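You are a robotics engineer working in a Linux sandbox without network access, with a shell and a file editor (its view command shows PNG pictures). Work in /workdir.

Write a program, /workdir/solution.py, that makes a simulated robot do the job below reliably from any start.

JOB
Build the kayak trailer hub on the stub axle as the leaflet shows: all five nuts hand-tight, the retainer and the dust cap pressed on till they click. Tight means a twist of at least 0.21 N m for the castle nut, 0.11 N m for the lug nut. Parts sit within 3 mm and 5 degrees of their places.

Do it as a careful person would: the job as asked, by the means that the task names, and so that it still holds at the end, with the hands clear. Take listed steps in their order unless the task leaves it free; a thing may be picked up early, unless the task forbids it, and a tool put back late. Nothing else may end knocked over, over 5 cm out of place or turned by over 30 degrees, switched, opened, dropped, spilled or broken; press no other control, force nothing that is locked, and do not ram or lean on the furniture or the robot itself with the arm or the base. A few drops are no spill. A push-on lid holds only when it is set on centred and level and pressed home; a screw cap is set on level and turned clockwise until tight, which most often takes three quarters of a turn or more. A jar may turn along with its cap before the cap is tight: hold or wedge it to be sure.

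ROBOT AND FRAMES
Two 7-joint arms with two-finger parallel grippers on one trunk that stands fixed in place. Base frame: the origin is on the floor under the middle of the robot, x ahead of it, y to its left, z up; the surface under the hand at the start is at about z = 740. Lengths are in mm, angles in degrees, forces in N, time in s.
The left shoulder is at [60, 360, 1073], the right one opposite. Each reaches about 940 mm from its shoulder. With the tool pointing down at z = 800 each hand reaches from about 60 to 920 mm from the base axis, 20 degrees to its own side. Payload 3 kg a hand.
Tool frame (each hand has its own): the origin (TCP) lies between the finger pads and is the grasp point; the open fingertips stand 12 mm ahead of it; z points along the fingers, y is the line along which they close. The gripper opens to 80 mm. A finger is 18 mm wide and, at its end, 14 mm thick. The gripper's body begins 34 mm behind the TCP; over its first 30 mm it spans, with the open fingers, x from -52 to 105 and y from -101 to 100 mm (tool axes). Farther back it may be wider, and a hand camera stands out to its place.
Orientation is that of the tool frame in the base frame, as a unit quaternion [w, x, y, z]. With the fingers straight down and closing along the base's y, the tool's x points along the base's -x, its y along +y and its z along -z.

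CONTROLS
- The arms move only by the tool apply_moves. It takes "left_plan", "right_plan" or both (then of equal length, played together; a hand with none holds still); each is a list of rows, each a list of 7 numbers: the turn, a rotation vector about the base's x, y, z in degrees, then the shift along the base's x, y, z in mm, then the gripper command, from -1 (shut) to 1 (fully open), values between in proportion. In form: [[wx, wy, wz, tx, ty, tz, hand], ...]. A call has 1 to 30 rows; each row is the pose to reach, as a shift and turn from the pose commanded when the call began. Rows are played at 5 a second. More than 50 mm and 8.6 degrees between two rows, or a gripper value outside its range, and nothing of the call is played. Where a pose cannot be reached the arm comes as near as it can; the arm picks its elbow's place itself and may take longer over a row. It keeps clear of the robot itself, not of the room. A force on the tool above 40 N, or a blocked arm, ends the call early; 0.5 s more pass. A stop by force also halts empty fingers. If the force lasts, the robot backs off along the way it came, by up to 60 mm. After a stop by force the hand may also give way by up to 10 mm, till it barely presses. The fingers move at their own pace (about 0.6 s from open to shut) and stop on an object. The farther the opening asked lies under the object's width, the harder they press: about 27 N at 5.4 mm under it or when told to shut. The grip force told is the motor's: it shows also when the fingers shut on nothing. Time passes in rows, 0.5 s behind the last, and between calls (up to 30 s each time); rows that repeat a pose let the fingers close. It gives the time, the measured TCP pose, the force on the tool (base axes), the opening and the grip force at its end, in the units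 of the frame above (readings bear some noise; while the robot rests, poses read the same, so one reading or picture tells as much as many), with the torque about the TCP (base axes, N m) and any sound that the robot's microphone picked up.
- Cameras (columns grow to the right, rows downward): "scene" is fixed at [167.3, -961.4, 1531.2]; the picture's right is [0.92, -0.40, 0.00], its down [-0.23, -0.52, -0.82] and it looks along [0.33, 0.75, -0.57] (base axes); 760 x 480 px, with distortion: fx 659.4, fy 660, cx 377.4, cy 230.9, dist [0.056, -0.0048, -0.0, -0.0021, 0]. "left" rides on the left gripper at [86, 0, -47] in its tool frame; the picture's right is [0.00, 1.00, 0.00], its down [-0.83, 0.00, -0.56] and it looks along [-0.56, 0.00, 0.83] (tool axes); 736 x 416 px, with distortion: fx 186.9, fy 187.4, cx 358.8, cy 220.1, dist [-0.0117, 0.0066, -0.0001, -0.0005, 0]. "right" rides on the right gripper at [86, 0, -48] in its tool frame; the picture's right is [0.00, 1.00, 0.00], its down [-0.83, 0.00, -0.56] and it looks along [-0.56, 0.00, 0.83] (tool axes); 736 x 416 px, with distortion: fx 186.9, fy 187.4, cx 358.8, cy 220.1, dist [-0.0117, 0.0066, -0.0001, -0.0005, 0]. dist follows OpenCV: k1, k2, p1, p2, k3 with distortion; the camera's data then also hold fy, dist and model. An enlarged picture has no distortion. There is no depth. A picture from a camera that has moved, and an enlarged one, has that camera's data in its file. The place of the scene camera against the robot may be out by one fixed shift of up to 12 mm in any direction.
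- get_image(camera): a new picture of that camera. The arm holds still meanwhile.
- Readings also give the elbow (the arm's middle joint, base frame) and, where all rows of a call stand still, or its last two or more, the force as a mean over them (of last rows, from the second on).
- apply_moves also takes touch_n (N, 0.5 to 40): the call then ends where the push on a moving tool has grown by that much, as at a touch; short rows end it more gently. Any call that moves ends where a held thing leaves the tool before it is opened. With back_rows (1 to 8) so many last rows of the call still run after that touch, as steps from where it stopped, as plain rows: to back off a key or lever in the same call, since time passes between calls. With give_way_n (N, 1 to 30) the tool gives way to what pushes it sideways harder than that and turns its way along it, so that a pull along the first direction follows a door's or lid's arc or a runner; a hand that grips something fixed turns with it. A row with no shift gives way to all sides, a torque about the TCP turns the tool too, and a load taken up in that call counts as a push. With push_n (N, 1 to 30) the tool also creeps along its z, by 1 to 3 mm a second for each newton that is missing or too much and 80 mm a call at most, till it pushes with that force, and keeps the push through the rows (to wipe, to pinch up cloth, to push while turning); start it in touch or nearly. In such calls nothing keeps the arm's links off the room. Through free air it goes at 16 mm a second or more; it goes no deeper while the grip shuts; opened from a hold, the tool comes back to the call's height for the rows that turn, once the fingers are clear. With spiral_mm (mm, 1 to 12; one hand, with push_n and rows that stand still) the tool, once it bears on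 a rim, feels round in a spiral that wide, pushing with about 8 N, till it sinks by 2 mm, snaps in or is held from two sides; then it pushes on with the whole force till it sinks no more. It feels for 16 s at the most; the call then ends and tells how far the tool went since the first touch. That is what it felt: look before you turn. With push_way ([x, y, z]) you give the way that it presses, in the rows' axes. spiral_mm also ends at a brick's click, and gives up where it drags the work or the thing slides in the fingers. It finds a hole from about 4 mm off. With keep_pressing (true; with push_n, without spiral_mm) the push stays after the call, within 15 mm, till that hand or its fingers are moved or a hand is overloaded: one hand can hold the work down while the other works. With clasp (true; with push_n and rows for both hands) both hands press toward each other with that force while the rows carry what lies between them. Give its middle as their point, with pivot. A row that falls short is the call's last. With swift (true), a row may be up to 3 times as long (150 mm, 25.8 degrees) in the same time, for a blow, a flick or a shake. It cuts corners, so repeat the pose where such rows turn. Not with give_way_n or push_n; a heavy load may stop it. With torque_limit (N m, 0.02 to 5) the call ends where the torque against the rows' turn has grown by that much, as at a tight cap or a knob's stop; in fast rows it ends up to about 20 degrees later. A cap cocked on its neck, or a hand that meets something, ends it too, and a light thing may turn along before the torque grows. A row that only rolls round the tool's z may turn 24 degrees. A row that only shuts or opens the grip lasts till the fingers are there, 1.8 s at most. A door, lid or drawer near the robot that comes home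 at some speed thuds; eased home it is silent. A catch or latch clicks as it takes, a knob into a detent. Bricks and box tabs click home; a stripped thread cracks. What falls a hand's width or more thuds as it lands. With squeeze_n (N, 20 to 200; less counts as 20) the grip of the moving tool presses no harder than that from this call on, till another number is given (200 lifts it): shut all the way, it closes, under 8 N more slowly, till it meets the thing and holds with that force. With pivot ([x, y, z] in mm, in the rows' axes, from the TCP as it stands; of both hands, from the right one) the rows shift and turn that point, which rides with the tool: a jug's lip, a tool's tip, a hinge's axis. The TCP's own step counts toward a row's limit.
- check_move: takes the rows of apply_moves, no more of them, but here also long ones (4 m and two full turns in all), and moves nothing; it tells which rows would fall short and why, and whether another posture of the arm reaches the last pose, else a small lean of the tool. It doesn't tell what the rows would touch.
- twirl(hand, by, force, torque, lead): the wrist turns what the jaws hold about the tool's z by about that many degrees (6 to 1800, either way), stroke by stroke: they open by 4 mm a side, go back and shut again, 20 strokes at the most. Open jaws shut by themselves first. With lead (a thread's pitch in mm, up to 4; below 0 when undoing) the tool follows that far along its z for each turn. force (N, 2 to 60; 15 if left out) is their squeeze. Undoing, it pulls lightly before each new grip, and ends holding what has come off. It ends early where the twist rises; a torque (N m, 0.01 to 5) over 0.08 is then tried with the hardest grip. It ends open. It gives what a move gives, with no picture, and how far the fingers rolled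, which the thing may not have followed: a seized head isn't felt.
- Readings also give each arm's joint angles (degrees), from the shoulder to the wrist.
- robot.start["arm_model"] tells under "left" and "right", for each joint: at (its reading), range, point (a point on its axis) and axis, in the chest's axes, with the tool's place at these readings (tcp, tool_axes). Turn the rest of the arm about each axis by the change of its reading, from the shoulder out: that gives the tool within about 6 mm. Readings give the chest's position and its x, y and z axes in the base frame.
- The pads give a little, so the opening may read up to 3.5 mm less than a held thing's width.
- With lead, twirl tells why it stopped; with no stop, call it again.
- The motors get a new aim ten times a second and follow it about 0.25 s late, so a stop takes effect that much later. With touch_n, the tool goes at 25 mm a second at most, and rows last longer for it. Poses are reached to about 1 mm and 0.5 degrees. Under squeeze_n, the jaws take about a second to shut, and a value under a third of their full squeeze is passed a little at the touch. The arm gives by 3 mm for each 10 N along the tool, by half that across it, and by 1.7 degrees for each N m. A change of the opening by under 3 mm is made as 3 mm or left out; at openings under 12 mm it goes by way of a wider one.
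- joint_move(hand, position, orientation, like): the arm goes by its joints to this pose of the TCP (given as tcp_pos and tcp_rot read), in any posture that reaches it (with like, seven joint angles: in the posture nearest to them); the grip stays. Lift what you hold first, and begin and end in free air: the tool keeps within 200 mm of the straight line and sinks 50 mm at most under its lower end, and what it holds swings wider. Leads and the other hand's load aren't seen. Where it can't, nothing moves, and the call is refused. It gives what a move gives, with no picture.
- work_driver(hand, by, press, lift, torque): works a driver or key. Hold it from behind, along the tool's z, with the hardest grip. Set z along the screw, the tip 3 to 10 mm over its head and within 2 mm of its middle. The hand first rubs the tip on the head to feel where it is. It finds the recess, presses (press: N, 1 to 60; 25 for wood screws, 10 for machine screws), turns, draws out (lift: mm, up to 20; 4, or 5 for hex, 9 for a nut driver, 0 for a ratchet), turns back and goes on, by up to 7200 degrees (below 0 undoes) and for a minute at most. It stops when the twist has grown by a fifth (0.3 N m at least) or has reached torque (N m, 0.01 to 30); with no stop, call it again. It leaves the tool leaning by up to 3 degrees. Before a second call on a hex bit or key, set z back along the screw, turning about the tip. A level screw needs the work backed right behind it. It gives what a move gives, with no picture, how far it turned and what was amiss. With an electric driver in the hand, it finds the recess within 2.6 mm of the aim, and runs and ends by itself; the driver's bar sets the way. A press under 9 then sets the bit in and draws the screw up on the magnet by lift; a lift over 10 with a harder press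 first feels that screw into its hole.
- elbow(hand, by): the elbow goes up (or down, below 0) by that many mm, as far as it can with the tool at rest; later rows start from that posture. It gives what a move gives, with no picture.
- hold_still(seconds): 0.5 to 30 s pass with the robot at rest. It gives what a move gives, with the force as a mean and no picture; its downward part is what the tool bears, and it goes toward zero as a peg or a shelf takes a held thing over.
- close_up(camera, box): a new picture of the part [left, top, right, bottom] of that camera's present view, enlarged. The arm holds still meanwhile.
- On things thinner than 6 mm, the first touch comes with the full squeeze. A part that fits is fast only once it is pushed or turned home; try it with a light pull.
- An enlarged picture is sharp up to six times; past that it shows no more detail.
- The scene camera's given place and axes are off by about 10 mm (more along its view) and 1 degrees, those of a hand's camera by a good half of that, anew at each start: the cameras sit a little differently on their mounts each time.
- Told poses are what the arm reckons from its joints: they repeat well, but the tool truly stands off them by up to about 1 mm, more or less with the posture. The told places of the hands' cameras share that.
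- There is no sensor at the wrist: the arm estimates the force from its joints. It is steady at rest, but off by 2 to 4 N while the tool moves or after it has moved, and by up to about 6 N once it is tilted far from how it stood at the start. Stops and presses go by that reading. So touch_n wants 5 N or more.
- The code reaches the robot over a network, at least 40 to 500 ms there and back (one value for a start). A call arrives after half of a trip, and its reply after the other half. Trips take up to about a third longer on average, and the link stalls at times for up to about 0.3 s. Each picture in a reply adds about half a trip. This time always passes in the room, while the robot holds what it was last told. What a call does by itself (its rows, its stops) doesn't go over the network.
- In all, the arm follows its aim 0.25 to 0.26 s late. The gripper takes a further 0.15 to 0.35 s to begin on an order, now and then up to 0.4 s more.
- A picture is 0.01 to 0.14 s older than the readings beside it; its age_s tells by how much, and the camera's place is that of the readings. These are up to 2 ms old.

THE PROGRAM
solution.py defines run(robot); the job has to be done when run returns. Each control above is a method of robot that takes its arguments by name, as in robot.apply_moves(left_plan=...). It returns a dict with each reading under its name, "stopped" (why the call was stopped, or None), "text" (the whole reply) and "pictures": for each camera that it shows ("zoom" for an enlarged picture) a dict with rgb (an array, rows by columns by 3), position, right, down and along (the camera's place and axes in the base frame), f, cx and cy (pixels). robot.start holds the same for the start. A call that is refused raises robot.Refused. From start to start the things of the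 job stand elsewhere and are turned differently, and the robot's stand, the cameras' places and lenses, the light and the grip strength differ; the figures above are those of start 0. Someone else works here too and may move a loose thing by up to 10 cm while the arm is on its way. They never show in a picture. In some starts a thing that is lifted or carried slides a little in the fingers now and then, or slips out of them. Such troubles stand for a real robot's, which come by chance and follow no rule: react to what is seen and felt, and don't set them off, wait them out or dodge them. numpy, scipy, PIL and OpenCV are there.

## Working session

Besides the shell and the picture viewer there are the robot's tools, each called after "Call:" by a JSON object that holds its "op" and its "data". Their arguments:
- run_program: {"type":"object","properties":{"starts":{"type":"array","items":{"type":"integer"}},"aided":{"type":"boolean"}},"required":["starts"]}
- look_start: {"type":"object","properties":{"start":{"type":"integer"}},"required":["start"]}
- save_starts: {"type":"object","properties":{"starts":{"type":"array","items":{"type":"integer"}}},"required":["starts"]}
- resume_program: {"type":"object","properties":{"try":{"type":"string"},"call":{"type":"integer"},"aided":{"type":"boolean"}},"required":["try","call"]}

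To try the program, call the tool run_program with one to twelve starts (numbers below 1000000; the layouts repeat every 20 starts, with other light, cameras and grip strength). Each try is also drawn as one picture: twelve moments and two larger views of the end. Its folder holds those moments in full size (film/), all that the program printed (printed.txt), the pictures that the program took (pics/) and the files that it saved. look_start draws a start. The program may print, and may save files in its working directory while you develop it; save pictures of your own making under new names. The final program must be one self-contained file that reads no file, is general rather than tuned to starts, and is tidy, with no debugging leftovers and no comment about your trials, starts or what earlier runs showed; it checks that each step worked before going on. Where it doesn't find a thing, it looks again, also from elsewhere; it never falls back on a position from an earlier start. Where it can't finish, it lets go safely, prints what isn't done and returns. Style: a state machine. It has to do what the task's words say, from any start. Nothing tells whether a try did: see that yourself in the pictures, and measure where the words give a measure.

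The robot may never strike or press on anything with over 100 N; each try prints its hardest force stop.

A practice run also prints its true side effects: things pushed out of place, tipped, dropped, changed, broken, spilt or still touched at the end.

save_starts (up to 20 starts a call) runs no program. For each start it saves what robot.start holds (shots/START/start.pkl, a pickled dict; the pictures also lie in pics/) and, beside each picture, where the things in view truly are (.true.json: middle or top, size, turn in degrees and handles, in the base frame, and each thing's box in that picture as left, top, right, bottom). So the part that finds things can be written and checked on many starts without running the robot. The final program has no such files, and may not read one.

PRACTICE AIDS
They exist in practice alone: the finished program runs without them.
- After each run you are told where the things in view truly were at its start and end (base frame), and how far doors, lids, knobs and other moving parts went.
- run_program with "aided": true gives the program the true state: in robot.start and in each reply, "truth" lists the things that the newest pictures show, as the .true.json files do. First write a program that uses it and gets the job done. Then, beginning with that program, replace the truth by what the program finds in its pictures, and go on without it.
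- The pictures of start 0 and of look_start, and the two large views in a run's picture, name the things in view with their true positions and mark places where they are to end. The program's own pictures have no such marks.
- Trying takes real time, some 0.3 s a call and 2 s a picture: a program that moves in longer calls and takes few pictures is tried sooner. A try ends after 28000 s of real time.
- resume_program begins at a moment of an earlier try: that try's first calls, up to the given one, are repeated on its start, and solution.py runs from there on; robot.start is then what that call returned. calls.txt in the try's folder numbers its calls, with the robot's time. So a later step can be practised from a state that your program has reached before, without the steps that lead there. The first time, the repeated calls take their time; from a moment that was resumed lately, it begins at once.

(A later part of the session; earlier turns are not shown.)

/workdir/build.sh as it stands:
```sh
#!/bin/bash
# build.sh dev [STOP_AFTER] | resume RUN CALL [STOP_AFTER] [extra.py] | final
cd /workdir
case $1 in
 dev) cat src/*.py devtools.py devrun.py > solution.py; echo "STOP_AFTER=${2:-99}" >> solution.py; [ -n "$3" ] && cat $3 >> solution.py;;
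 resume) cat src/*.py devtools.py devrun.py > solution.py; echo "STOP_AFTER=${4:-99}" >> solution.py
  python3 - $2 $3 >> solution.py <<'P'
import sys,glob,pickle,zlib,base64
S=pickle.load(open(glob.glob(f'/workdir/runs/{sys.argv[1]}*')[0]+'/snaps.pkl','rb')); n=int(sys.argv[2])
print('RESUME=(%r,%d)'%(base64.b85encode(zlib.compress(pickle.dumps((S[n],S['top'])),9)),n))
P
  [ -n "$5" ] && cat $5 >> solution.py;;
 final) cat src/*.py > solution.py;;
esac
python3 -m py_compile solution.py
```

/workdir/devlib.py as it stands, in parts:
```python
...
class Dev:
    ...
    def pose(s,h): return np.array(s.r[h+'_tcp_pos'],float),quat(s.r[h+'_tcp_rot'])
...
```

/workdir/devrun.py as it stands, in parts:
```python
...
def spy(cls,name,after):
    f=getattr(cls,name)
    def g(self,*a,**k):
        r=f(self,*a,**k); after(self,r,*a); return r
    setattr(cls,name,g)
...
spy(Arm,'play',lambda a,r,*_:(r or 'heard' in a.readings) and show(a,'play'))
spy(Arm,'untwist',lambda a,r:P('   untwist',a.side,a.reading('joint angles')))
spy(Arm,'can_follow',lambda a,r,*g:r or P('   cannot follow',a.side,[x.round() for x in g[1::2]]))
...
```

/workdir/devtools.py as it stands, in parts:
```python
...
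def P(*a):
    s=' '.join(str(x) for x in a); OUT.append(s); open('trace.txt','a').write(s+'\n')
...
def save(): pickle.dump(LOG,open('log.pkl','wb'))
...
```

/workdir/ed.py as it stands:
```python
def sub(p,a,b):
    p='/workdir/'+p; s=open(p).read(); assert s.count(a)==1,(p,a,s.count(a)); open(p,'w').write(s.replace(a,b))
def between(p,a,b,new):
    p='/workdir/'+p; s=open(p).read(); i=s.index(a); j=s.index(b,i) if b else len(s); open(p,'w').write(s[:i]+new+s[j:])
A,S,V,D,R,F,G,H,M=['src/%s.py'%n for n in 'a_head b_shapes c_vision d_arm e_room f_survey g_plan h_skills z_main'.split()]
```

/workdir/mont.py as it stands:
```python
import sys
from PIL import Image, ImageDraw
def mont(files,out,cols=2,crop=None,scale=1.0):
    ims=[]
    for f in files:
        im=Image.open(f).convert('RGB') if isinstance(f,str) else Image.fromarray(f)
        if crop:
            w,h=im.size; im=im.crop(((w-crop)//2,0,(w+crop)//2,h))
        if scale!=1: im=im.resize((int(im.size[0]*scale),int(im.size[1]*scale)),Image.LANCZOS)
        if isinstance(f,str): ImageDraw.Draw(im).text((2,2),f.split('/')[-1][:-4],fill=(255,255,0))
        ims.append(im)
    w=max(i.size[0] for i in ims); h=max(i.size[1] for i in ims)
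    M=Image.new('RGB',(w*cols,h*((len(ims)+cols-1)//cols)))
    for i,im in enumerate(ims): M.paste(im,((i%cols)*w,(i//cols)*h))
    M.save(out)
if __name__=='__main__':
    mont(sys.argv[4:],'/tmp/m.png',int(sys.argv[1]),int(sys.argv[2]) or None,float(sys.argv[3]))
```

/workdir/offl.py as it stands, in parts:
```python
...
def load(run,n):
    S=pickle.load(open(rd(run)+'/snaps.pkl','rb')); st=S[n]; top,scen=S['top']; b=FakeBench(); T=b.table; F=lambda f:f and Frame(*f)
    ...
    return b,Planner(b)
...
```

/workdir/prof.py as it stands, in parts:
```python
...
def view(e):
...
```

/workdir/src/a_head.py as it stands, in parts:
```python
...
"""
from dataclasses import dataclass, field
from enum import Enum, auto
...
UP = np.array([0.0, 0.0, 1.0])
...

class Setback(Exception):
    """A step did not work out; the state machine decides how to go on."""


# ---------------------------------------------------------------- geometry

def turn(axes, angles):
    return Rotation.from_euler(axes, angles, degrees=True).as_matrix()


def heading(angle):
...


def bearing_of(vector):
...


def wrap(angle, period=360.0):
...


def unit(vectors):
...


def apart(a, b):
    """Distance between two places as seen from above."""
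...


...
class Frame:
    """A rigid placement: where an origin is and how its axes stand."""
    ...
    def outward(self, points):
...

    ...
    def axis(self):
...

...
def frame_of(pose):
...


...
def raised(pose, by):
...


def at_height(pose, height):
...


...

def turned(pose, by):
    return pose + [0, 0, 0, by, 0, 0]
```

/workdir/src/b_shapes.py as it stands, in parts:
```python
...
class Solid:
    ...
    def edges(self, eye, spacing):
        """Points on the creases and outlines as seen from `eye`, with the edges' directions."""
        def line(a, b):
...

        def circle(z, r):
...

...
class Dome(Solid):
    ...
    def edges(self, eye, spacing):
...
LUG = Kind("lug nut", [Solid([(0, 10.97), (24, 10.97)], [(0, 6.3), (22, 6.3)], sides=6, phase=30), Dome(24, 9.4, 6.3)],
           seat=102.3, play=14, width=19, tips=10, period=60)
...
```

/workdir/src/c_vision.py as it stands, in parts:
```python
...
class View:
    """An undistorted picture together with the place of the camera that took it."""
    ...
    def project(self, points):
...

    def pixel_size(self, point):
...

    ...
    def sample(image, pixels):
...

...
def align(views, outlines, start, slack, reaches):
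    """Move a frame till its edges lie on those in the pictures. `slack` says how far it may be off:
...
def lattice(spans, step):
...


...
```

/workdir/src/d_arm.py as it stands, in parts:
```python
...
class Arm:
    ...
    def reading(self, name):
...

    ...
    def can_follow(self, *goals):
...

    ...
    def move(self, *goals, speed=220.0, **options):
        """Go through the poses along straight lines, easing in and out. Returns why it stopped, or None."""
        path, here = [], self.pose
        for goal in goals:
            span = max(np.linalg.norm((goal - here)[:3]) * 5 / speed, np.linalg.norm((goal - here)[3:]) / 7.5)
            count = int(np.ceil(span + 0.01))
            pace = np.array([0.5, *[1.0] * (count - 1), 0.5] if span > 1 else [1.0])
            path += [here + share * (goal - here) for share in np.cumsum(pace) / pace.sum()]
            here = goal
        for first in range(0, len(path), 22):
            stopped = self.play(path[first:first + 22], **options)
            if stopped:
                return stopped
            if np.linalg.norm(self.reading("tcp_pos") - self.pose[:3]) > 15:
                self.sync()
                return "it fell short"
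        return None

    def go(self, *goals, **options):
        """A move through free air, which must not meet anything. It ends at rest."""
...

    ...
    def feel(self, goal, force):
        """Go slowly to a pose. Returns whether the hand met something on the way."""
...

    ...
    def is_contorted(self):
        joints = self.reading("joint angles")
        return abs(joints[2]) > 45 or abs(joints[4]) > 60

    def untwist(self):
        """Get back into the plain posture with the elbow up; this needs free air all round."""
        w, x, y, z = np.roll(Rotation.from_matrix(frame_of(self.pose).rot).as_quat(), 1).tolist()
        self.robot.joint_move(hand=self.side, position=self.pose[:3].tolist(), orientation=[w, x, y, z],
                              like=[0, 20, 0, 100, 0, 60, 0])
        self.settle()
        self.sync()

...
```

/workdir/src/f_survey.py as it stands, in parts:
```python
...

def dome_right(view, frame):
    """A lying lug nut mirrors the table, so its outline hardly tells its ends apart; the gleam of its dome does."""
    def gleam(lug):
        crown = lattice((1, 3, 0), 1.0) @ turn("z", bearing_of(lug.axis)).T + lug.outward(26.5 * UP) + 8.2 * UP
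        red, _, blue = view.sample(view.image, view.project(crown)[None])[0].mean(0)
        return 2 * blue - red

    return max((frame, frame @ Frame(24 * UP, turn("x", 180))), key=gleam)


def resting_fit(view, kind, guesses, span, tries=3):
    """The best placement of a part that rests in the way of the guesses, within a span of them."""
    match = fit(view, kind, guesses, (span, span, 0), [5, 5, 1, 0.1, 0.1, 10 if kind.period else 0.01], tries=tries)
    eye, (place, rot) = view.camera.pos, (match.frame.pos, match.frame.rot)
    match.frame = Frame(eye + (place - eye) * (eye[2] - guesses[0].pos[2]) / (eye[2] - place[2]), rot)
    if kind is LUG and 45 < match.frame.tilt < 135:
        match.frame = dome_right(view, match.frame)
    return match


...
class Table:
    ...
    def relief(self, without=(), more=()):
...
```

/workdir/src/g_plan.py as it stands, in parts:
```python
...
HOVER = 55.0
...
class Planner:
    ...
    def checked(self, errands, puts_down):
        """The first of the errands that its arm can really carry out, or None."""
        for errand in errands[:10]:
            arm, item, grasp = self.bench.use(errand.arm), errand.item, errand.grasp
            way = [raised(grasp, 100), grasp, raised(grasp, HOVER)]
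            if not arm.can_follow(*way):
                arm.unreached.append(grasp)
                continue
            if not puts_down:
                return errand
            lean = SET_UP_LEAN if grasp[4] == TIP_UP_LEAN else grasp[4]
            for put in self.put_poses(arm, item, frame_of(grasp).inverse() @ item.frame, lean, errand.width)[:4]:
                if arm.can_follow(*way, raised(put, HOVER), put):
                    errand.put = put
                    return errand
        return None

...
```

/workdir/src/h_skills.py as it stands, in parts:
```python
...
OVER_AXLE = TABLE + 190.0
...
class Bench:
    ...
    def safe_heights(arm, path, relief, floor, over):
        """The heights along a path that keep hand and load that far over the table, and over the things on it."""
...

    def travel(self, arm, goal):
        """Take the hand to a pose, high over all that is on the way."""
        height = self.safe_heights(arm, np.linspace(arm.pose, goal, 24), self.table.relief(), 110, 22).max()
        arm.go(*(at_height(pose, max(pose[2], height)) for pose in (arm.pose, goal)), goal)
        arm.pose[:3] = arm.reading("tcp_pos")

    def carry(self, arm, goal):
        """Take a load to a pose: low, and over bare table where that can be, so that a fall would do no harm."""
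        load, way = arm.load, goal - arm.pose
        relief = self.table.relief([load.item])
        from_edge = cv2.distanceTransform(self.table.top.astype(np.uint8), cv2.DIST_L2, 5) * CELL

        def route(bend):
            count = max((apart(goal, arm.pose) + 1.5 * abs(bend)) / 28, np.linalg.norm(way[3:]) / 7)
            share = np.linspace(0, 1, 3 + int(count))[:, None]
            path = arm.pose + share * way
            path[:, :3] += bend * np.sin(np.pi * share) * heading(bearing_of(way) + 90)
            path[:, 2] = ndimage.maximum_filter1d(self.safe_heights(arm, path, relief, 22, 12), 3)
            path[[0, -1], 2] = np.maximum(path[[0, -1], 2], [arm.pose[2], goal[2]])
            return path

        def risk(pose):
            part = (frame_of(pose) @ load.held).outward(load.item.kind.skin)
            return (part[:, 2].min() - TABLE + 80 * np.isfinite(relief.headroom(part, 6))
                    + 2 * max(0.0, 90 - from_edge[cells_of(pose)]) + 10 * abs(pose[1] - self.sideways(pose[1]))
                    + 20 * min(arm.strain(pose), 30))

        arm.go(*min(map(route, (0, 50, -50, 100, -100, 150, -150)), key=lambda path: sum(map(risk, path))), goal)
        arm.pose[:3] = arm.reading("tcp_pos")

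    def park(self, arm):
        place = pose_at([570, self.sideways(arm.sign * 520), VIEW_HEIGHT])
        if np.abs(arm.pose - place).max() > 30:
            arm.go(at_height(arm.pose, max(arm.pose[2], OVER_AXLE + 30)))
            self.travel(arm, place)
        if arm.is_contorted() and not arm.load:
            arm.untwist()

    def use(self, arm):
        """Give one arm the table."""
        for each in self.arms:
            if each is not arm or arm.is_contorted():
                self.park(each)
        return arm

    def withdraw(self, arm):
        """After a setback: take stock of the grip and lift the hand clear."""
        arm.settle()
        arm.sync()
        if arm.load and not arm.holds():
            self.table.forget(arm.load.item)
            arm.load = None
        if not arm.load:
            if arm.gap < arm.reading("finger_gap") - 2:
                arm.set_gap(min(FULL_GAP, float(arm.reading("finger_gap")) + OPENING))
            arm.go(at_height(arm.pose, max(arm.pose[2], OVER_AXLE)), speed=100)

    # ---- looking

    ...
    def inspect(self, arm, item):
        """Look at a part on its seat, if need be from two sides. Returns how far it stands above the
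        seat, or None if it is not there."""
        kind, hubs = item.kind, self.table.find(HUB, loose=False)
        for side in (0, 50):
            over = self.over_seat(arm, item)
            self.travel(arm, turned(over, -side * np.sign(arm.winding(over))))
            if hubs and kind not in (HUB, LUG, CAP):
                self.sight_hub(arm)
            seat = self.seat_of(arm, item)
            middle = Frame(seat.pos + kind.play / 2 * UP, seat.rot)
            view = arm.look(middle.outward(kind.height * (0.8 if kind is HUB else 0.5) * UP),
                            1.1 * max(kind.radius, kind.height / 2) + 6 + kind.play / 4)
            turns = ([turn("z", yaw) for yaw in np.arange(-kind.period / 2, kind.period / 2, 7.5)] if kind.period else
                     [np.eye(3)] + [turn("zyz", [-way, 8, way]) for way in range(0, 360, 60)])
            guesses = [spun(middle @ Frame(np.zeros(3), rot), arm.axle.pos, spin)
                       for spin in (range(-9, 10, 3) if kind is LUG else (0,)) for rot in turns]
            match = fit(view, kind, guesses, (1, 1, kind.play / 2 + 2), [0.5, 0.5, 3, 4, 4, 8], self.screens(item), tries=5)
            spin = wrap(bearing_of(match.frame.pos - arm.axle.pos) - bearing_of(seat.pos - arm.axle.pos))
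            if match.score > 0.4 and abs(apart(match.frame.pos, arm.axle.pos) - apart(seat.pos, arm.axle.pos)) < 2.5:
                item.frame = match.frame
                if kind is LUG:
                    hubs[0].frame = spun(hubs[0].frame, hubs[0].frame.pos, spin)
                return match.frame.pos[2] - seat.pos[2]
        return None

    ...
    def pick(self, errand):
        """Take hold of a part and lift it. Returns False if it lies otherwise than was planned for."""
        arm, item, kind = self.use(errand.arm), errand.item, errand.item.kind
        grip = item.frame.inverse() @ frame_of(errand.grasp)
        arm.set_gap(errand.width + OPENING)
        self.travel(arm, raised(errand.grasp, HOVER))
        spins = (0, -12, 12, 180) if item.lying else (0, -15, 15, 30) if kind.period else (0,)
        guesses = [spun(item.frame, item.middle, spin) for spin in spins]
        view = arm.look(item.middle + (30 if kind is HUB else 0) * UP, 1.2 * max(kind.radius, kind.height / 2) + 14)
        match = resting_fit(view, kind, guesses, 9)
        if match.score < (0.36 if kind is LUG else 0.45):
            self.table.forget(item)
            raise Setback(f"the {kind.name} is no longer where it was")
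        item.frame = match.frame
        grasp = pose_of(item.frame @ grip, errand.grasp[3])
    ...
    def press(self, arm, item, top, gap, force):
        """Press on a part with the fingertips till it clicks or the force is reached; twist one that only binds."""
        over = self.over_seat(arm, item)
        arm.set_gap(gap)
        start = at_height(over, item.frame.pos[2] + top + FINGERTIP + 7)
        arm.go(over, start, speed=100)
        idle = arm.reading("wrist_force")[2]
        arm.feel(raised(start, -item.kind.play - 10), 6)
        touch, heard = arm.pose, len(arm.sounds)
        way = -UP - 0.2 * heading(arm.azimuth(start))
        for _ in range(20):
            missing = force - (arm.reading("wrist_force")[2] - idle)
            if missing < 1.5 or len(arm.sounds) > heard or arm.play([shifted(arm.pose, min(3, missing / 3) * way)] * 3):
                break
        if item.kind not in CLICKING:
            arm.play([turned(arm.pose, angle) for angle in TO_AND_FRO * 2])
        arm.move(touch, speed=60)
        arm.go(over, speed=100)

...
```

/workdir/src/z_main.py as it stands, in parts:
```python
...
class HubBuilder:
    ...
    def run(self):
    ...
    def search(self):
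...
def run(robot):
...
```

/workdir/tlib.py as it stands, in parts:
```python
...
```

View /tmp/m.png

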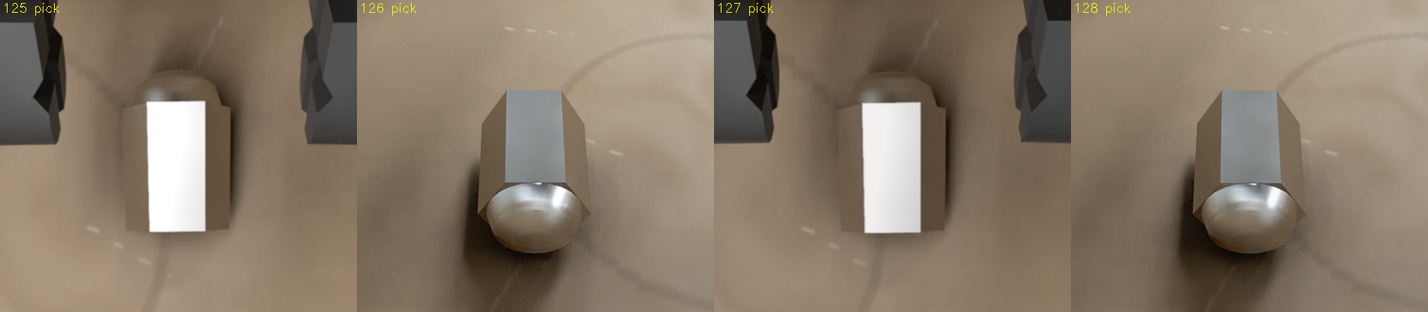

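```bash
cd /workdir; ls shots | tr '\n' ' '; ls shots/0 shots/0/pics; python3 - <<'E'
import json,glob
print(open(glob.glob('/workdir/shots/6/pics/*scene.true.json')[0]).read()[:100])
for t in json.load(open(glob.glob('/workdir/shots/6/pics/*scene.true.json')[0])).get('things',[]) if isinstance(json.load(open(glob.glob('/workdir/shots/6/pics/*scene.true.json')[0])),dict) else json.load(open(glob.glob('/workdir/shots/6/pics/*scene.true.json')[0])):
    if 'lug' in t['name']: print(t); break
E
```

```text
0 1 10 11 12 13 14 15 16 17 18 19 2 3 4 5 6 7 8 9 shots/0:
pics
start.pkl

shots/0/pics:
000_left.json
000_left.png
000_left.true.json
000_right.json
000_right.png
000_right.true.json
000_scene.json
000_scene.png
000_scene.true.json
{"time_s": 0.0, "things": [{"name": "grease seal", "centre": [470.0, -5.0, 744.0], "size": [49.0, 49
{'name': 'lug nut', 'centre': [760.0, -24.0, 749.0], 'size': [19.0, 22.0, 30.0], 'yaw': -169.0, 'tilt': 90, 'foot_top_z': [740.0, 759.0], 'box': [359, 131, 374, 148]}
```

```bash
cd /workdir; cat > t_.py <<'E'
from tlib import *
import re
data=[]
for d in sorted(glob.glob('runs/03[4689]_start*')):
    if not glob.glob(d+'/log.pkl'): continue
    lay=int(d.split('start')[1])%20
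    tr=[t for f in glob.glob(f'shots/{lay}/pics/*.true.json') for t in json.load(open(f))['things'] if 'lug' in t['name']]
    L=pickle.load(open(d+'/log.pkl','rb'))
    for k,e in enumerate(L):
        if e['tag'] not in('study','pick') or not e['fits']: continue
        n,p,r,s=max(e['fits'],key=lambda f:f[3]); f=Frame(p,r)
        if n!='lug nut' or s<0.5 or not 45<f.tilt<135: continue
        ax=None
        for t in tr:
            if apart(t['centre'],f.outward(12*UP))<7 and abs(wrap(bearing_of(f.axis)-t['yaw'],180))<10: ax=heading(t['yaw'])
        if ax is None and e['tag']=='pick' and k+1<len(L) and L[k+1]['tag']=='in_hand': ax=L[k+1]['fits'][0][2][:,2]
        if ax is None: continue
        raw_ok=f.axis@ax>0
        if not raw_ok: f=f@Frame(24*UP,turn('x',180))
        data.append((d,k,{q:e[q] for q in e if q!='fits'},f.pos,f.rot,raw_ok))
pickle.dump(data,open('lugs.pkl','wb')); print(len(data),sum(x[-1] for x in data))
E
python3 t_.py
cat > t2_.py <<'E'
from tlib import *
data=pickle.load(open('lugs.pkl','rb')); R=[]
def patch(view,lug,along,up,spans=(1,3,0)):
    pts=lattice(spans,1.0)@turn("z",bearing_of(lug.axis)).T+lug.outward(along*UP)+up*UP
    return view.sample(view.image,view.project(pts)[None])[0]
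for d,k,e,p,r,ok in data:
    e['rgb']=cv2.imdecode(e['png'],1); v=View(e,Frame(e['campos'],e['camrot'])); f=Frame(p,r)
    f=Frame(v.camera.pos+(p-v.camera.pos)*(v.camera.pos[2]-749.5)/(v.camera.pos[2]-p[2]),r)
    row=[]
    for h in (f,f@Frame(24*UP,turn('x',180))):
        c=patch(v,h,26.5,8.2).mean(0); g=2*c[2]-c[0]
        px=v.pixel_size(h.pos)
        m=align([v],[LUG.edges(h,v.camera.pos,max(1,2*px))],h,[5,5,1,.1,.1,10],(2.5,2,2))
        row+=[g,m.score]
    sight=unit(f.outward(12*UP)-v.camera.pos)
    R.append((row[0]-row[2],row[1]-row[3],sight@f.axis,e['tag']=='pick',px))
R=np.array(R); np.save('/tmp/R.npy',R)
im=np.full((600,1200,3),255,np.uint8)
for j in (0,1):
    cv2.line(im,(600*j+200,0),(600*j+200,600),(0,0,0)); cv2.line(im,(600*j,450),(600*j+600,450),(0,0,0))
for g,s,a,pk,px in R:
    cv2.circle(im,(int(200+600*pk+g*500),int(450-s*1000)),3,(int(255*(a>0.25)),int(160*(abs(a)<=.25)),int(255*(a<-0.25))),-1)
cv2.imwrite('/tmp/m.png',im)
for w in (0,0.5,1,2,3,5,100): print(w,[(int(((R[:,0]+w*R[:,1])[R[:,3]==pk]<=0).sum()),round(float((R[:,0]+w*R[:,1])[R[:,3]==pk].min()/(1+w)),3)) for pk in (0,1)])
E
python3 t2_.py
```

```text
463 339
0 [(5, -0.091), (13, -0.055)]
0.5 [(2, -0.055), (13, -0.054)]
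1 [(2, -0.04), (14, -0.057)]
2 [(2, -0.026), (16, -0.061)]
3 [(1, -0.018), (18, -0.063)]
5 [(3, -0.011), (23, -0.065)]
100 [(20, -0.052), (105, -0.11)]
```

View /tmp/m.png

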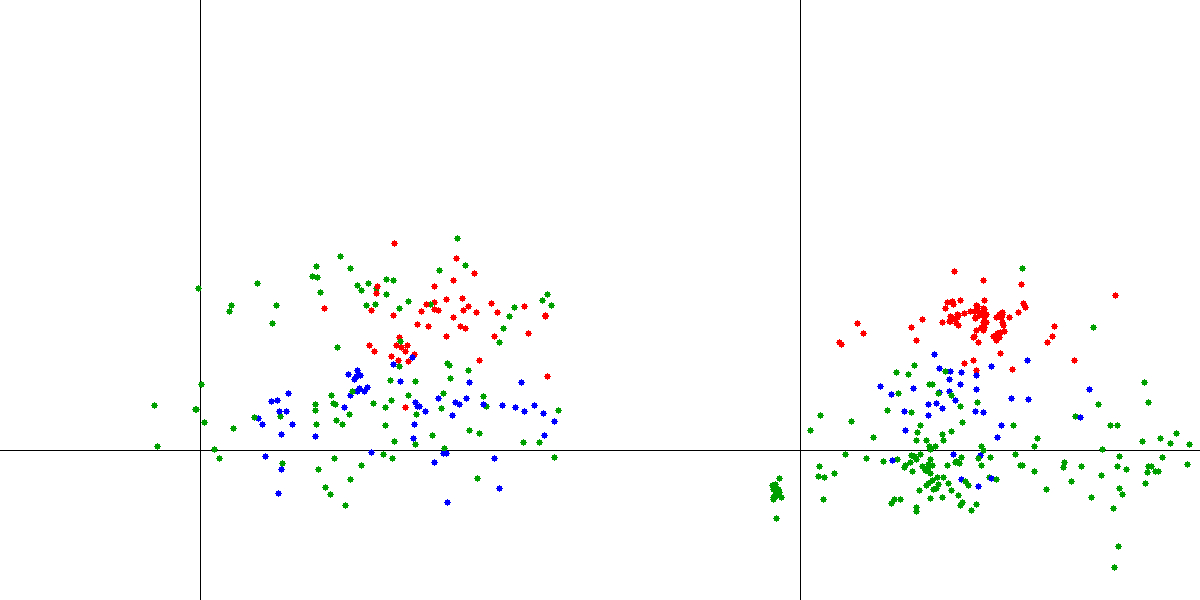

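```bash
cd /workdir; python3 - <<'E'
from ed import *
sub(F,'''def dome_right(view, frame):
    """A lying lug nut mirrors the table, so its outline hardly tells its ends apart; the gleam of its dome does."""
''','''def dome_right(view, frame, expected):
    """A lying lug nut mirrors the table, so its outline hardly tells its ends apart; the gleam of its dome does.
    A faint gleam does not overrule the direction in which the dome is expected."""
''')
sub(F,"        return 2 * blue - red\n","        return 2 * blue - red + 0.05 * lug.axis @ expected\n")
sub(F,"dome_right(view, match.frame)","dome_right(view, match.frame, np.mean([guess.axis for guess in guesses], 0))")
sub(H,"(0, -12, 12, 180) if item.lying","(0, -12, 12) if item.lying")
sub(H,"""        idle = arm.reading("wrist_force")[2]
        arm.feel(raised(start, -item.kind.play - 10), 6)
        touch, heard = arm.pose, len(arm.sounds)
""","""        idle, heard = arm.reading("wrist_force")[2], len(arm.sounds)
        arm.feel(raised(start, -item.kind.play - 10), 6)
        touch = arm.pose
""")
E
cat > x1.py <<'E'
def EXPERIMENT(b):
    f=Arm.play
    def g(a,poses,*x,**k):
        r=f(a,poses,*x,**k); P('PLAY',len(poses),poses[-1].round(),a.reading('tcp_pos'),a.reading('joint angles').round(),a.readings['text'][:260].replace('\n',' ') if np.linalg.norm(a.reading('tcp_pos')-poses[-1][:3])>4 else ''); return r
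    Arm.play=g; b.MOST_SETBACKS=1; b.MOST_ERRANDS=0
    b.run()
E
./build.sh resume 039_start17 194 99 x1.py
```

```text
(no output)
```

Call:
{"op": "resume_program", "data": {"try": "039_start17", "call": 194, "aided": true}}

```text
start 17: the program ran to its end; ended at 255 s after 31 calls; force stops 0; side effects: none; picture: runs/040_start17/film.png
truly, at the start (base frame, mm): grease seal middle [628.0, -147.0, 744.0], turned 34.0 degrees; taper bearing middle [480.0, 196.0, 748.0], turned -85.0 degrees; taper bearing middle [522.0, -111.0, 747.0], turned -83.0 degrees; alloy wheel hub middle [639.0, 142.0, 786.0], turned 59.0 degrees; spindle washer middle [719.0, -145.0, 760.0], turned -74.0 degrees; castle nut middle [529.0, -232.0, 749.0], turned -74.0 degrees; blue nut retainer middle [800.0, 25.0, 746.0], turned 84.0 degrees; lug nut middle [560.0, 341.0, 749.0], turned -40.0 degrees; lug nut middle [613.0, 367.0, 749.0], turned 74.0 degrees; lug nut middle [433.0, 8.0, 749.0], turned 159.0 degrees; lug nut middle [423.0, -262.0, 749.0], turned 155.0 degrees; dust cap middle [573.0, -317.0, 756.0], turned 142.0 degrees; washer stand middle [719.0, -145.0, 752.0], turned -74.0 degrees
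truly, at the end (base frame, mm): grease seal middle [599.0, 0.0, 782.0], turned 20.0 degrees; taper bearing middle [769.0, 299.0, 748.0], turned -38.0 degrees; taper bearing middle [522.0, -111.0, 747.0], turned -83.0 degrees; alloy wheel hub middle [639.0, 142.0, 786.0], turned 59.0 degrees; spindle washer middle [719.0, -145.0, 760.0], turned -74.0 degrees; castle nut middle [529.0, -232.0, 749.0], turned -74.0 degrees; blue nut retainer middle [800.0, 25.0, 746.0], turned 84.0 degrees; lug nut middle [560.0, 341.0, 749.0], turned -40.0 degrees; lug nut middle [613.0, 367.0, 749.0], turned 74.0 degrees; lug nut middle [433.0, 8.0, 749.0], turned 159.0 degrees; lug nut middle [423.0, -262.0, 749.0], turned 155.0 degrees; dust cap middle [573.0, -317.0, 756.0], turned 142.0 degrees; work gloves middle [966.0, 498.0, 753.0], turned -82.0 degrees; leaflet middle [957.0, -9.0, 873.0], turned -91.0 degrees
Setback: the left arm did not get there: it fell short
Setback: the left arm did not get there: it fell short
Not done: inner bearing, hub, outer bearing, washer, castle nut, retainer, lug nut, lug nut, lug nut, lug nut, dust cap.
Setback: the left arm did not get there: it fell short
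step 1 calls 225 real 19 cpu 1
```

```bash
cd /workdir; grep -v TRUE runs/040_start17/trace.txt | cut -c1-400 | head -30
```

```text
SET_DOWN call 198 t 225.8 inner bearing
PLAY 18 [767. 300. 781.  -5. -30.   0.] [767.3 299.5 781.6] [ -12.   65.   36.   70.  118.  -31. -139.] 
   fit 0 in_hand inner bearing [770.24 299.54 765.8 ] tilt 0.1 yaw 39.5 score 0.56
   held [ 5.42 -0.05 15.13] [-29.   -0.2] gap 45.0
PLAY 1 [767. 300. 765.  -5. -30.   0.] [766.8 300.7 764.5] [ -11.   66.   35.   69.  117.  -30. -138.] 
PLAY 3 [767. 300. 757.  -5. -30.   0.] [766.7 300.3 756.5] [ -11.   67.   35.   69.  116.  -30. -137.] 
PLAY 2 [767. 300. 757.  -5. -30.   0.] [766.6 300.  756.5] [ -11.   67.   35.   68.  116.  -30. -138.] 
   let go t 236.2 p [766.6, 300.0, 756.5] yaw -5.0 F [0.2, -1.9, -0.8] T [0.3, 0.24, 0.03] gap 56.0  
PLAY 3 [754. 301. 793.  -5. -30.   0.] [754.5 301.3 793.5] [ -12.   60.   35.   76.  117.  -30. -135.] 
PLAY 5 [754. 301. 960.  -5. -30.   0.] [751.8 301.1 907.2] [  -1.   47.   12.   71.  164.  -33. -169.] time_s: 240.2 left_tcp_pos: [751.8, 301.1, 907.2] left_tcp_rot: [0.263, 0.04, 0.964, -0.011] left_wrist_force: [0.6, -2.1, -0.2] left_wrist_torque: [0.19, 0.27, 0.11] left_finger_gap: 56.0 left_grip_force: 0.0 left_joint angles: [-1.4, 46.7, 12.4, 71.3, 163.5,
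   SETBACK the left arm did not get there: it fell short
RECOVER call 209 t 240.2 inner bearing
PLAY 3 [752. 302. 930.  -5. -31.  -0.] [750.2 301.4 923.1] [  -2.   44.   13.   73.  163.  -33. -168.] time_s: 242.6 left_tcp_pos: [750.2, 301.4, 923.1] left_tcp_rot: [0.271, 0.04, 0.962, -0.01] left_wrist_force: [0.2, -2.0, 0.1] left_wrist_torque: [0.28, 0.27, 0.11] left_finger_gap: 56.0 left_grip_force: 0.0 left_joint angles: [-1.7, 44.4, 12.7, 73.0, 162.9, -
PLAY 1 [ 570. -480. 1080.   -0.    0.    0.] [ 569.9 -480.  1080. ] [ -9.  -4.  -4. 122.  -0.  62. -13.] 
SEARCH call 215 t 246.8 inner bearing
PLAY 1 [752. 302. 960.  -5. -31.  -0.] [749.1 302.  932. ] [  -2.   43.   13.   74.  163.  -33. -168.] time_s: 247.6 left_tcp_pos: [749.1, 302.0, 932.0] left_tcp_rot: [0.275, 0.04, 0.961, -0.012] left_wrist_force: [0.9, -3.7, -0.3] left_wrist_torque: [0.32, 0.3, 0.27] left_finger_gap: 56.0 left_grip_force: 0.1 left_joint angles: [-2.2, 43.3, 13.3, 73.7, 162.8, 
   SETBACK the left arm did not get there: it fell short
RECOVER call 217 t 247.6 inner bearing
FINISH call 217 t 247.6 inner bearing
PLAY 1 [749. 302. 932.  -5. -32.  -0.] [749.2 301.7 932.4] [  -2.   43.   13.   74.  163.  -33. -168.] 
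PLAY 1 [ 570. -480. 1080.   -0.    0.    0.] [ 569.9 -479.9 1080. ] [ -9.  -4.  -4. 122.  -0.  62. -13.] 
PLAY 1 [749. 302. 960.  -5. -32.  -0.] [748.1 301.7 940.5] [  -2.   42.   14.   74.  163.  -33. -168.] time_s: 254.6 left_tcp_pos: [748.1, 301.7, 940.5] left_tcp_rot: [0.276, 0.041, 0.96, -0.011] left_wrist_force: [0.3, -0.5, -0.7] left_wrist_torque: [0.0, 0.29, -0.04] left_finger_gap: 56.0 left_grip_force: 0.2 left_joint angles: [-2.4, 42.4, 13.7, 74.0, 162.6,
   SETBACK the left arm did not get there: it fell short
```

```bash
cd /workdir; grep -h untwist runs/03[89]*/trace.txt | wc -l; grep -v -E "item|step|trim" runs/039_start23/trace.txt | sed -n '/CHOOSE inner/,/CHOOSE washer/p' | cut -c1-190; grep -E -A2 "left the tool;" runs/039_start23/trace.txt | grep -E "play|TRUE" | cut -c1-210
```

```text
27
CHOOSE inner bearing right [620.  51. 753. 105.   0.   0.] cost 0.5 put None cpu 0.1 [-29.  -3.  11. 120.   0.  62. -18.]
FETCH call 160 t 234.8 inner bearing
   fit 51 pick inner bearing [620.23  50.62 740.19] tilt 0.1 yaw 0.0 score 0.75
   fit 52 in_hand inner bearing [621.01  50.99 761.37] tilt 0.2 yaw 0.1 score 0.67
   held [-0.3  -0.07 13.03] [-0.  -0.1] gap 45.0
MOUNT call 172 t 254.5 inner bearing
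   play t 260.0 p [524.0, -59.6, 904.1] yaw 7.3 F [0.5, 1.5, 1.3] T [-0.2, -0.13, -0.01] gap 39.1 thud stopped in row 21 (right hand): the held thing left the tool; the commanded pose is now
   SETBACK the right arm did not get there: stopped in row 21 (right hand): the held thing left the tool; the commanded pose is now the measured one
      TRUE [([572.0, -46.0, 752.0], 167), ([458.0, -236.0, 747.0], 180)]
RECOVER call 174 t 260.0 inner bearing
SEARCH call 180 t 268.6 inner bearing
   fit 62 inspect inner bearing [499.3  -51.9  779.83] tilt 10.1 yaw 2.0 score 0.42
   inspect inner bearing high -0.48 off [-0.89 -1.34]
      TRUE grease seal [500.0, -50.0, 779.0] yaw -83.0 tilt 0 [775.0, 783.0]
SECURE call 218 t 333.1 inner bearing
   fit 63 inspect inner bearing [499.27 -51.8  780.03] tilt 9.8 yaw 2.1 score 0.42
   inspect inner bearing high -0.28 off [-0.92 -1.24]
      TRUE grease seal [500.0, -50.0, 779.0] yaw -83.0 tilt 0 [775.0, 783.0]
   cannot follow right [array([575., -47., 754., 180., -10.,   0.])]
   cannot follow left [array([ 575.,  -47.,  754., -180.,  -10.,    0.])]
CHOOSE outer bearing right [576. -47. 755. 180. -20.   0.] cost 5.6 put [ 678. -330.  756.    3.  -20.    0.] cpu 1.2 [-11.  -3.  -6. 120.  -0.  62. -17.]
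FETCH call 229 t 346.3 hub
   fit 64 pick outer bearing [571.33 -46.9  739.47] tilt 0.0 yaw -0.0 score 0.25
   SETBACK the outer bearing is no longer where it was
      TRUE [([495.0, 137.0, 786.0], 0)]
RECOVER call 235 t 358.7 hub
SEARCH call 241 t 368.6 hub
CHOOSE hub left [495. 136. 824.   0.   0.   0.] cost 0.1 put None cpu 0.6 [ 45.  21. -13.  96.  14.  78.  28.]
FETCH call 251 t 384.8 hub
   fit 67 pick hub [495.1  136.28 739.6 ] tilt 0.1 yaw 2.0 score 0.81
   fit 68 in_hand hub [495.26 136.19 761.59] tilt 0.1 yaw 1.9 score 0.77
   held [ 0.41 -0.3  84.81] [-0.2  0.2] gap 58.3
MOUNT call 263 t 404.8 hub
   fit 69 in_hand hub [501.52 -50.29 913.29] tilt 0.4 yaw 0.2 score 0.76
   held [ 0.39 -0.27 84.82] [-0.2  0.2] gap 58.3
   let go t 430.3 p [500.7, -49.6, 854.6] yaw 0.7 F [0.7, 0.3, 0.6] T [-0.06, -0.01, -0.02] gap 69.4  
SECURE call 279 t 433.5 hub
   fit 70 inspect hub [500.25 -49.6  769.52] tilt 0.2 yaw 0.4 score 0.83
   inspect hub high -1.25 off [0.09 0.58]
      TRUE grease seal [500.0, -50.0, 778.0] yaw -83.0 tilt 0 [774.0, 782.0]
      TRUE alloy wheel hub [500.0, -49.0, 816.0] yaw 91.0 tilt 0 [770.0, 863.0]
CHOOSE outer bearing right [ 458. -236.  762.   15.    0.    0.] cost 0.7 put None cpu 0.1 [-19.  -2.   2. 120.  -0.  63. -18.]
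FETCH call 287 t 445.1 outer bearing
   fit 71 pick outer bearing [ 457.16 -237.03  740.44] tilt 0.0 yaw -0.0 score 0.75
   fit 72 in_hand outer bearing [ 457.26 -237.12  762.71] tilt 0.3 yaw -0.0 score 0.73
   held [ 0.3  -0.15 21.99] [0.2 0.3] gap 45.6
MOUNT call 298 t 462.0 outer bearing
   fit 73 in_hand outer bearing [500.65 -51.05 913.07] tilt 0.2 yaw -14.4 score 0.72
   held [ 0.1  -0.16 22.13] [0.3 0.4] gap 45.6
   let go t 485.6 p [500.6, -50.6, 871.1] yaw 0.6 F [-0.5, 1.2, 0.1] T [-0.2, -0.33, 0.29] gap 55.5  
SECURE call 316 t 488.8 outer bearing
   fit 74 sight_hub Shape [500.41 -49.92 770.21] tilt 0.0 yaw 0.8 score 0.66
   fit 75 inspect outer bearing [500.16 -50.76 843.73] tilt 0.4 yaw 2.0 score 0.76
   inspect outer bearing high 8.41 off [-0.03 -0.21]
      TRUE grease seal [500.0, -50.0, 778.0] yaw -83.0 tilt 0 [774.0, 782.0]
      TRUE taper bearing [500.0, -50.0, 851.0] yaw -90.0 tilt 180 [843.0, 858.0]
      TRUE alloy wheel hub [500.0, -49.0, 816.0] yaw 91.0 tilt 0 [770.0, 863.0]
   play t 499.7 p [500.8, -50.8, 869.8] yaw 1.0 F [0.3, 1.1, 1.8] T [-0.04, -0.09, 0.22] gap 22.6  stopped in row 4 (right hand): the force on the tool changed by as much as was asked; the c
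CHOOSE washer right [ 643. -211.  768.   15.    0.    0.] cost 1.5 put None cpu 0.0 [ 11.  10.  25. 129.  -6.  42.  39.]
   play t 260.0 p [524.0, -59.6, 904.1] yaw 7.3 F [0.5, 1.5, 1.3] T [-0.2, -0.13, -0.01] gap 39.1 thud stopped in row 21 (right hand): the held thing left the tool; the commanded pose is now the measured one
      TRUE [([572.0, -46.0, 752.0], 167), ([458.0, -236.0, 747.0], 180)]
   play t 584.7 p [390.8, 2.1, 779.8] yaw 15.6 F [0.2, -0.4, -0.4] T [-0.03, -0.09, 0.18] gap 23.6  stopped in row 3 (right hand): the held thing left the tool; the commanded pose is now the measured one
      TRUE [([392.0, 3.0, 749.0], 0), ([421.0, -369.0, 746.0], 0), ([461.0, 369.0, 749.0], 90), ([337.0, 76.0, 749.0], 90), ([540.0, -172.0, 749.0], 90), ([534.0, -276.0, 749.0], 90)]
   play t 1446.7 p [426.2, -26.6, 896.3] yaw 46.5 F [0.2, 2.4, 0.1] T [-0.11, -0.05, 0.08] gap 12.7 thud stopped in row 10 (right hand): the held thing left the tool; the commanded pose is now the measured one
      TRUE [([500.0, -50.0, 862.0], 0), ([500.0, -50.0, 867.0], 0), ([461.0, 369.0, 749.0], 90), ([426.0, -90.0, 750.0], 90), ([540.0, -172.0, 749.0], 90), ([538.0, -16.0, 852.0], 1)]
   play t 1623.0 p [538.6, -333.0, 782.0] yaw 9.1 F [-0.6, 3.2, 1.1] T [-0.3, -0.27, 0.07] gap 12.7  stopped in row 5 (right hand): the held thing left the tool; the commanded pose is now the measured one
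      TRUE [([500.0, -50.0, 862.0], 0), ([500.0, -50.0, 867.0], 0), ([461.0, 369.0, 749.0], 90), ([426.0, -90.0, 750.0], 90), ([603.0, -354.0, 755.0], 0), ([538.0, -16.0, 852.0], 1)]
   play t 1837.3 p [501.4, -167.5, 873.6] yaw 28.6 F [-0.1, 2.2, 1.5] T [-0.3, -0.17, 0.05] gap 12.7  stopped in row 12 (right hand): the held thing left the tool; the commanded pose is now the measured one
      TRUE [([500.0, -50.0, 862.0], 0), ([500.0, -50.0, 867.0], 0), ([461.0, 369.0, 749.0], 90), ([426.0, -90.0, 750.0], 90), ([522.0, -212.0, 755.0], 0), ([538.0, -16.0, 852.0], 1)]
```

```bash
cd /workdir; cat > slips.py <<'E'
import glob,sys,re
for d in sorted(sum((glob.glob(f'runs/{r}_*') for r in sys.argv[1:]),[])):
    try: L=open(d+'/trace.txt').read().split('\n')
    except: continue
    kind=None
    for i,l in enumerate(L):
        if l.startswith('CHOOSE'): kind=' '.join(l.split()[1:3]).replace(' left','').replace(' right','')
        if l.startswith(('FETCH','MOUNT','SET_DOWN')): st=l.split()[0]
        if 'held thing left' in l and 'play' in l:
            p=eval(re.search(r'p (\[.*?\])',l).group(1)); T=[x for x in L[i:i+4] if 'TRUE [' in x]
            T=eval(T[0].split('TRUE')[1]) if T else []
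            T=sorted(T,key=lambda t:(t[0][0]-p[0])**2+(t[0][1]-p[1])**2)[:1 if 'lug' not in kind else 2]
            print(d[5:],kind,st,'h',round(p[2]-740),[round(v) for v in p[:2]],'->',[([round(v) for v in c],t) for c,t in T])
E
python3 slips.py 034 036 038 039
```

```text
034_start1 lug nut SET_DOWN h 76 [548, -232] -> [([545, -223, 750], 90), ([513, -162, 749], 90)]
034_start1 lug nut MOUNT h 177 [590, -199] -> [([587, -209, 755], 0), ([564, 15, 857], 0)]
036_start11 hub MOUNT h 246 [591, 252] -> [([529, 193, 791], 58)]
036_start13 inner bearing MOUNT h 117 [600, 100] -> [([600, 100, 789], 2)]
036_start15 lug nut MOUNT h 178 [602, -237] -> [([621, -347, 750], 90), ([373, -216, 749], 90)]
036_start15 lug nut MOUNT h 179 [538, -111] -> [([584, -38, 857], 0), ([557, -205, 750], 90)]
036_start4 washer MOUNT h 173 [637, -56] -> [([641, -62, 782], 0)]
036_start4 lug nut SET_DOWN h 76 [570, 392] -> [([563, 410, 750], 90), ([329, 226, 749], 90)]
036_start7 lug nut SET_DOWN h 75 [420, 83] -> [([569, -41, 857], 0), ([600, 0, 863], 0)]
036_start8 hub FETCH h 340 [570, 279] -> [([591, 0, 786], 0)]
036_start8 hub SET_DOWN h 111 [591, 0] -> [([590, -2, 786], 0)]
036_start8 hub FETCH h 107 [590, 1] -> [([588, 2, 786], 0)]
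038_start11 lug nut SET_DOWN h 40 [590, -330] -> [([601, -335, 750], 90), ([445, -118, 749], 90)]
038_start11 lug nut FETCH h 36 [446, -118] -> [([452, -112, 750], 90), ([563, 35, 857], 0)]
038_start13 inner bearing MOUNT h 118 [600, 99] -> [([600, 100, 806], 3)]
038_start13 retainer MOUNT h 38 [723, 332] -> [([746, 373, 746], 0)]
038_start13 lug nut SET_DOWN h 53 [607, 356] -> [([616, 337, 750], 90), ([494, 455, 749], 90)]
038_start13 lug nut SET_DOWN h 51 [552, -135] -> [([536, -134, 750], 90), ([562, 65, 857], 0)]
038_start4 lug nut MOUNT h 162 [475, 24] -> [([458, -9, 755], 0), ([460, 68, 857], 0)]
038_start4 lug nut SET_DOWN h 49 [546, -123] -> [([519, -134, 750], 90), ([531, 60, 857], 0)]
038_start7 lug nut FETCH h 44 [618, 298] -> [([601, 277, 750], 90), ([563, 34, 857], 0)]
038_start8 lug nut MOUNT h 111 [411, -95] -> [([417, -117, 750], 90), ([465, -164, 857], 0)]
039_start23 inner bearing MOUNT h 164 [524, -60] -> [([572, -46, 752], 167)]
039_start23 castle nut FETCH h 40 [391, 2] -> [([392, 3, 749], 0)]
039_start23 lug nut MOUNT h 156 [426, -27] -> [([426, -90, 750], 90), ([500, -50, 862], 0)]
039_start23 lug nut MOUNT h 42 [539, -333] -> [([603, -354, 755], 0), ([426, -90, 750], 90)]
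039_start23 lug nut MOUNT h 134 [501, -168] -> [([522, -212, 755], 0), ([426, -90, 750], 90)]
039_start6 retainer SET_DOWN h 81 [779, -195] -> [([592, 363, 786], 0)]
```

```bash
cd /workdir; python3 - <<'E'
from ed import *
sub(A,'''class Setback(Exception):
    """A step did not work out; the state machine decides how to go on."""
''','''class Setback(Exception):
    """A step did not work out; the state machine decides how to go on."""


class OutOfReach(Setback):
    """The arm fell short of a pose."""
''')
sub(A,'''def turned(pose, by):
    return pose + [0, 0, 0, by, 0, 0]
''','''def turned(pose, by):
    return pose + [0, 0, 0, by, 0, 0]


def plumb(pose):
    return pose * [1, 1, 1, 1, 0, 0]


def straightening(pose):
    """The poses that lead from a leaning pose up to the plumb one. A hand that travels plumb, and
    leans only on the spot, does not flip its wrist."""
    return np.linspace(pose, plumb(pose), round(abs(pose[4]) / 7), endpoint=False)
''')
sub(D,'''                return "it fell short"
''','''                raise OutOfReach(f"the {self.side} arm fell short")
''')
sub(D,"return abs(joints[2]) > 45 or abs(joints[4]) > 60","return abs(joints[2]) > 45 or abs(joints[4]) > 60 or abs(joints[6]) > 160")
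between(D,"    def untwist(self):","                              like=",'''    def untwist(self, goal):
        """Go by the joints to a pose, in the plain posture with the elbow up; this needs free air all round."""
        w, x, y, z = np.roll(Rotation.from_matrix(frame_of(goal).rot).as_quat(), 1).tolist()
        self.robot.joint_move(hand=self.side, position=goal[:3].tolist(), orientation=[w, x, y, z],
''')
between(H,"    def travel(self, arm, goal):","        arm.pose[:3] = arm.reading",'''    def travel(self, arm, goal):
        """Take the hand to a pose, high over all that is on the way."""
        path = np.concatenate([straightening(arm.pose), np.linspace(plumb(arm.pose), plumb(goal), 24), straightening(goal)])
        height = self.safe_heights(arm, path, self.table.relief(), 110, 22).max()
        corners = (arm.pose, plumb(arm.pose), plumb(goal), goal)
        arm.go(*(at_height(pose, max(pose[2], height)) for pose in corners), goal)
''')
sub(H,"load, way = arm.load, goal - arm.pose","load, way = arm.load, plumb(goal - arm.pose)")
sub(H,"""            path = arm.pose + share * way
            path[:, :3] += bend * np.sin(np.pi * share) * heading(bearing_of(way) + 90)
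""","""            path = plumb(arm.pose) + share * way
            path[:, :3] += bend * np.sin(np.pi * share) * heading(bearing_of(way) + 90)
            path = np.concatenate([straightening(arm.pose), path, straightening(goal)[::-1]])
""")
between(H,"        if np.abs(arm.pose - place).max() > 30:","    def use(self",'''        if np.abs(arm.pose - place).max() > 30:
            with suppress(OutOfReach):
                arm.go(at_height(arm.pose, max(arm.pose[2], OVER_AXLE + 30)))
                self.travel(arm, place)
        if arm.is_contorted() or np.abs(arm.pose - place).max() > 30:
            arm.untwist(place)

''')
sub(H,"""            arm.go(at_height(arm.pose, max(arm.pose[2], OVER_AXLE)), speed=100)

    # ---- looking""","""            with suppress(OutOfReach):
                arm.go(at_height(arm.pose, max(arm.pose[2], OVER_AXLE)), speed=100)

    # ---- looking""")
sub(A,"from dataclasses","from contextlib import suppress\nfrom dataclasses")
sub(H,"if match.score > 0.4 and abs(","if match.score > 0.48 and abs(")
sub(G,"way = [raised(grasp, 100), grasp, raised(grasp, HOVER)]","way = [plumb(raised(grasp, 100)), raised(grasp, 100), grasp, raised(grasp, HOVER), plumb(raised(grasp, HOVER))]")
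sub(G,"if arm.can_follow(*way, raised(put, HOVER), put):","if arm.can_follow(*way, plumb(raised(put, HOVER)), put, raised(put, 150)):")
sub('devrun.py',"spy(Arm,'untwist',lambda a,r:","spy(Arm,'untwist',lambda a,r,g:")
E
grep -n "def move" -A 18 src/d_arm.py | head -22
```

```text
105:    def move(self, *goals, speed=220.0, **options):
106-        """Go through the poses along straight lines, easing in and out. Returns why it stopped, or None."""
107-        path, here = [], self.pose
108-        for goal in goals:
109-            span = max(np.linalg.norm((goal - here)[:3]) * 5 / speed, np.linalg.norm((goal - here)[3:]) / 7.5)
110-            count = int(np.ceil(span + 0.01))
111-            pace = np.array([0.5, *[1.0] * (count - 1), 0.5] if span > 1 else [1.0])
112-            path += [here + share * (goal - here) for share in np.cumsum(pace) / pace.sum()]
113-            here = goal
114-        for first in range(0, len(path), 22):
115-            stopped = self.play(path[first:first + 22], **options)
116-            if stopped:
117-                return stopped
118-            if np.linalg.norm(self.reading("tcp_pos") - self.pose[:3]) > 15:
119-                self.sync()
120-                raise OutOfReach(f"the {self.side} arm fell short")
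121-        return None
122-
123-    def go(self, *goals, **options):
```

```bash
cd /workdir; ./build.sh dev; python3 -m pyflakes solution.py 2>/dev/null | head
```

```text
(no output)
```

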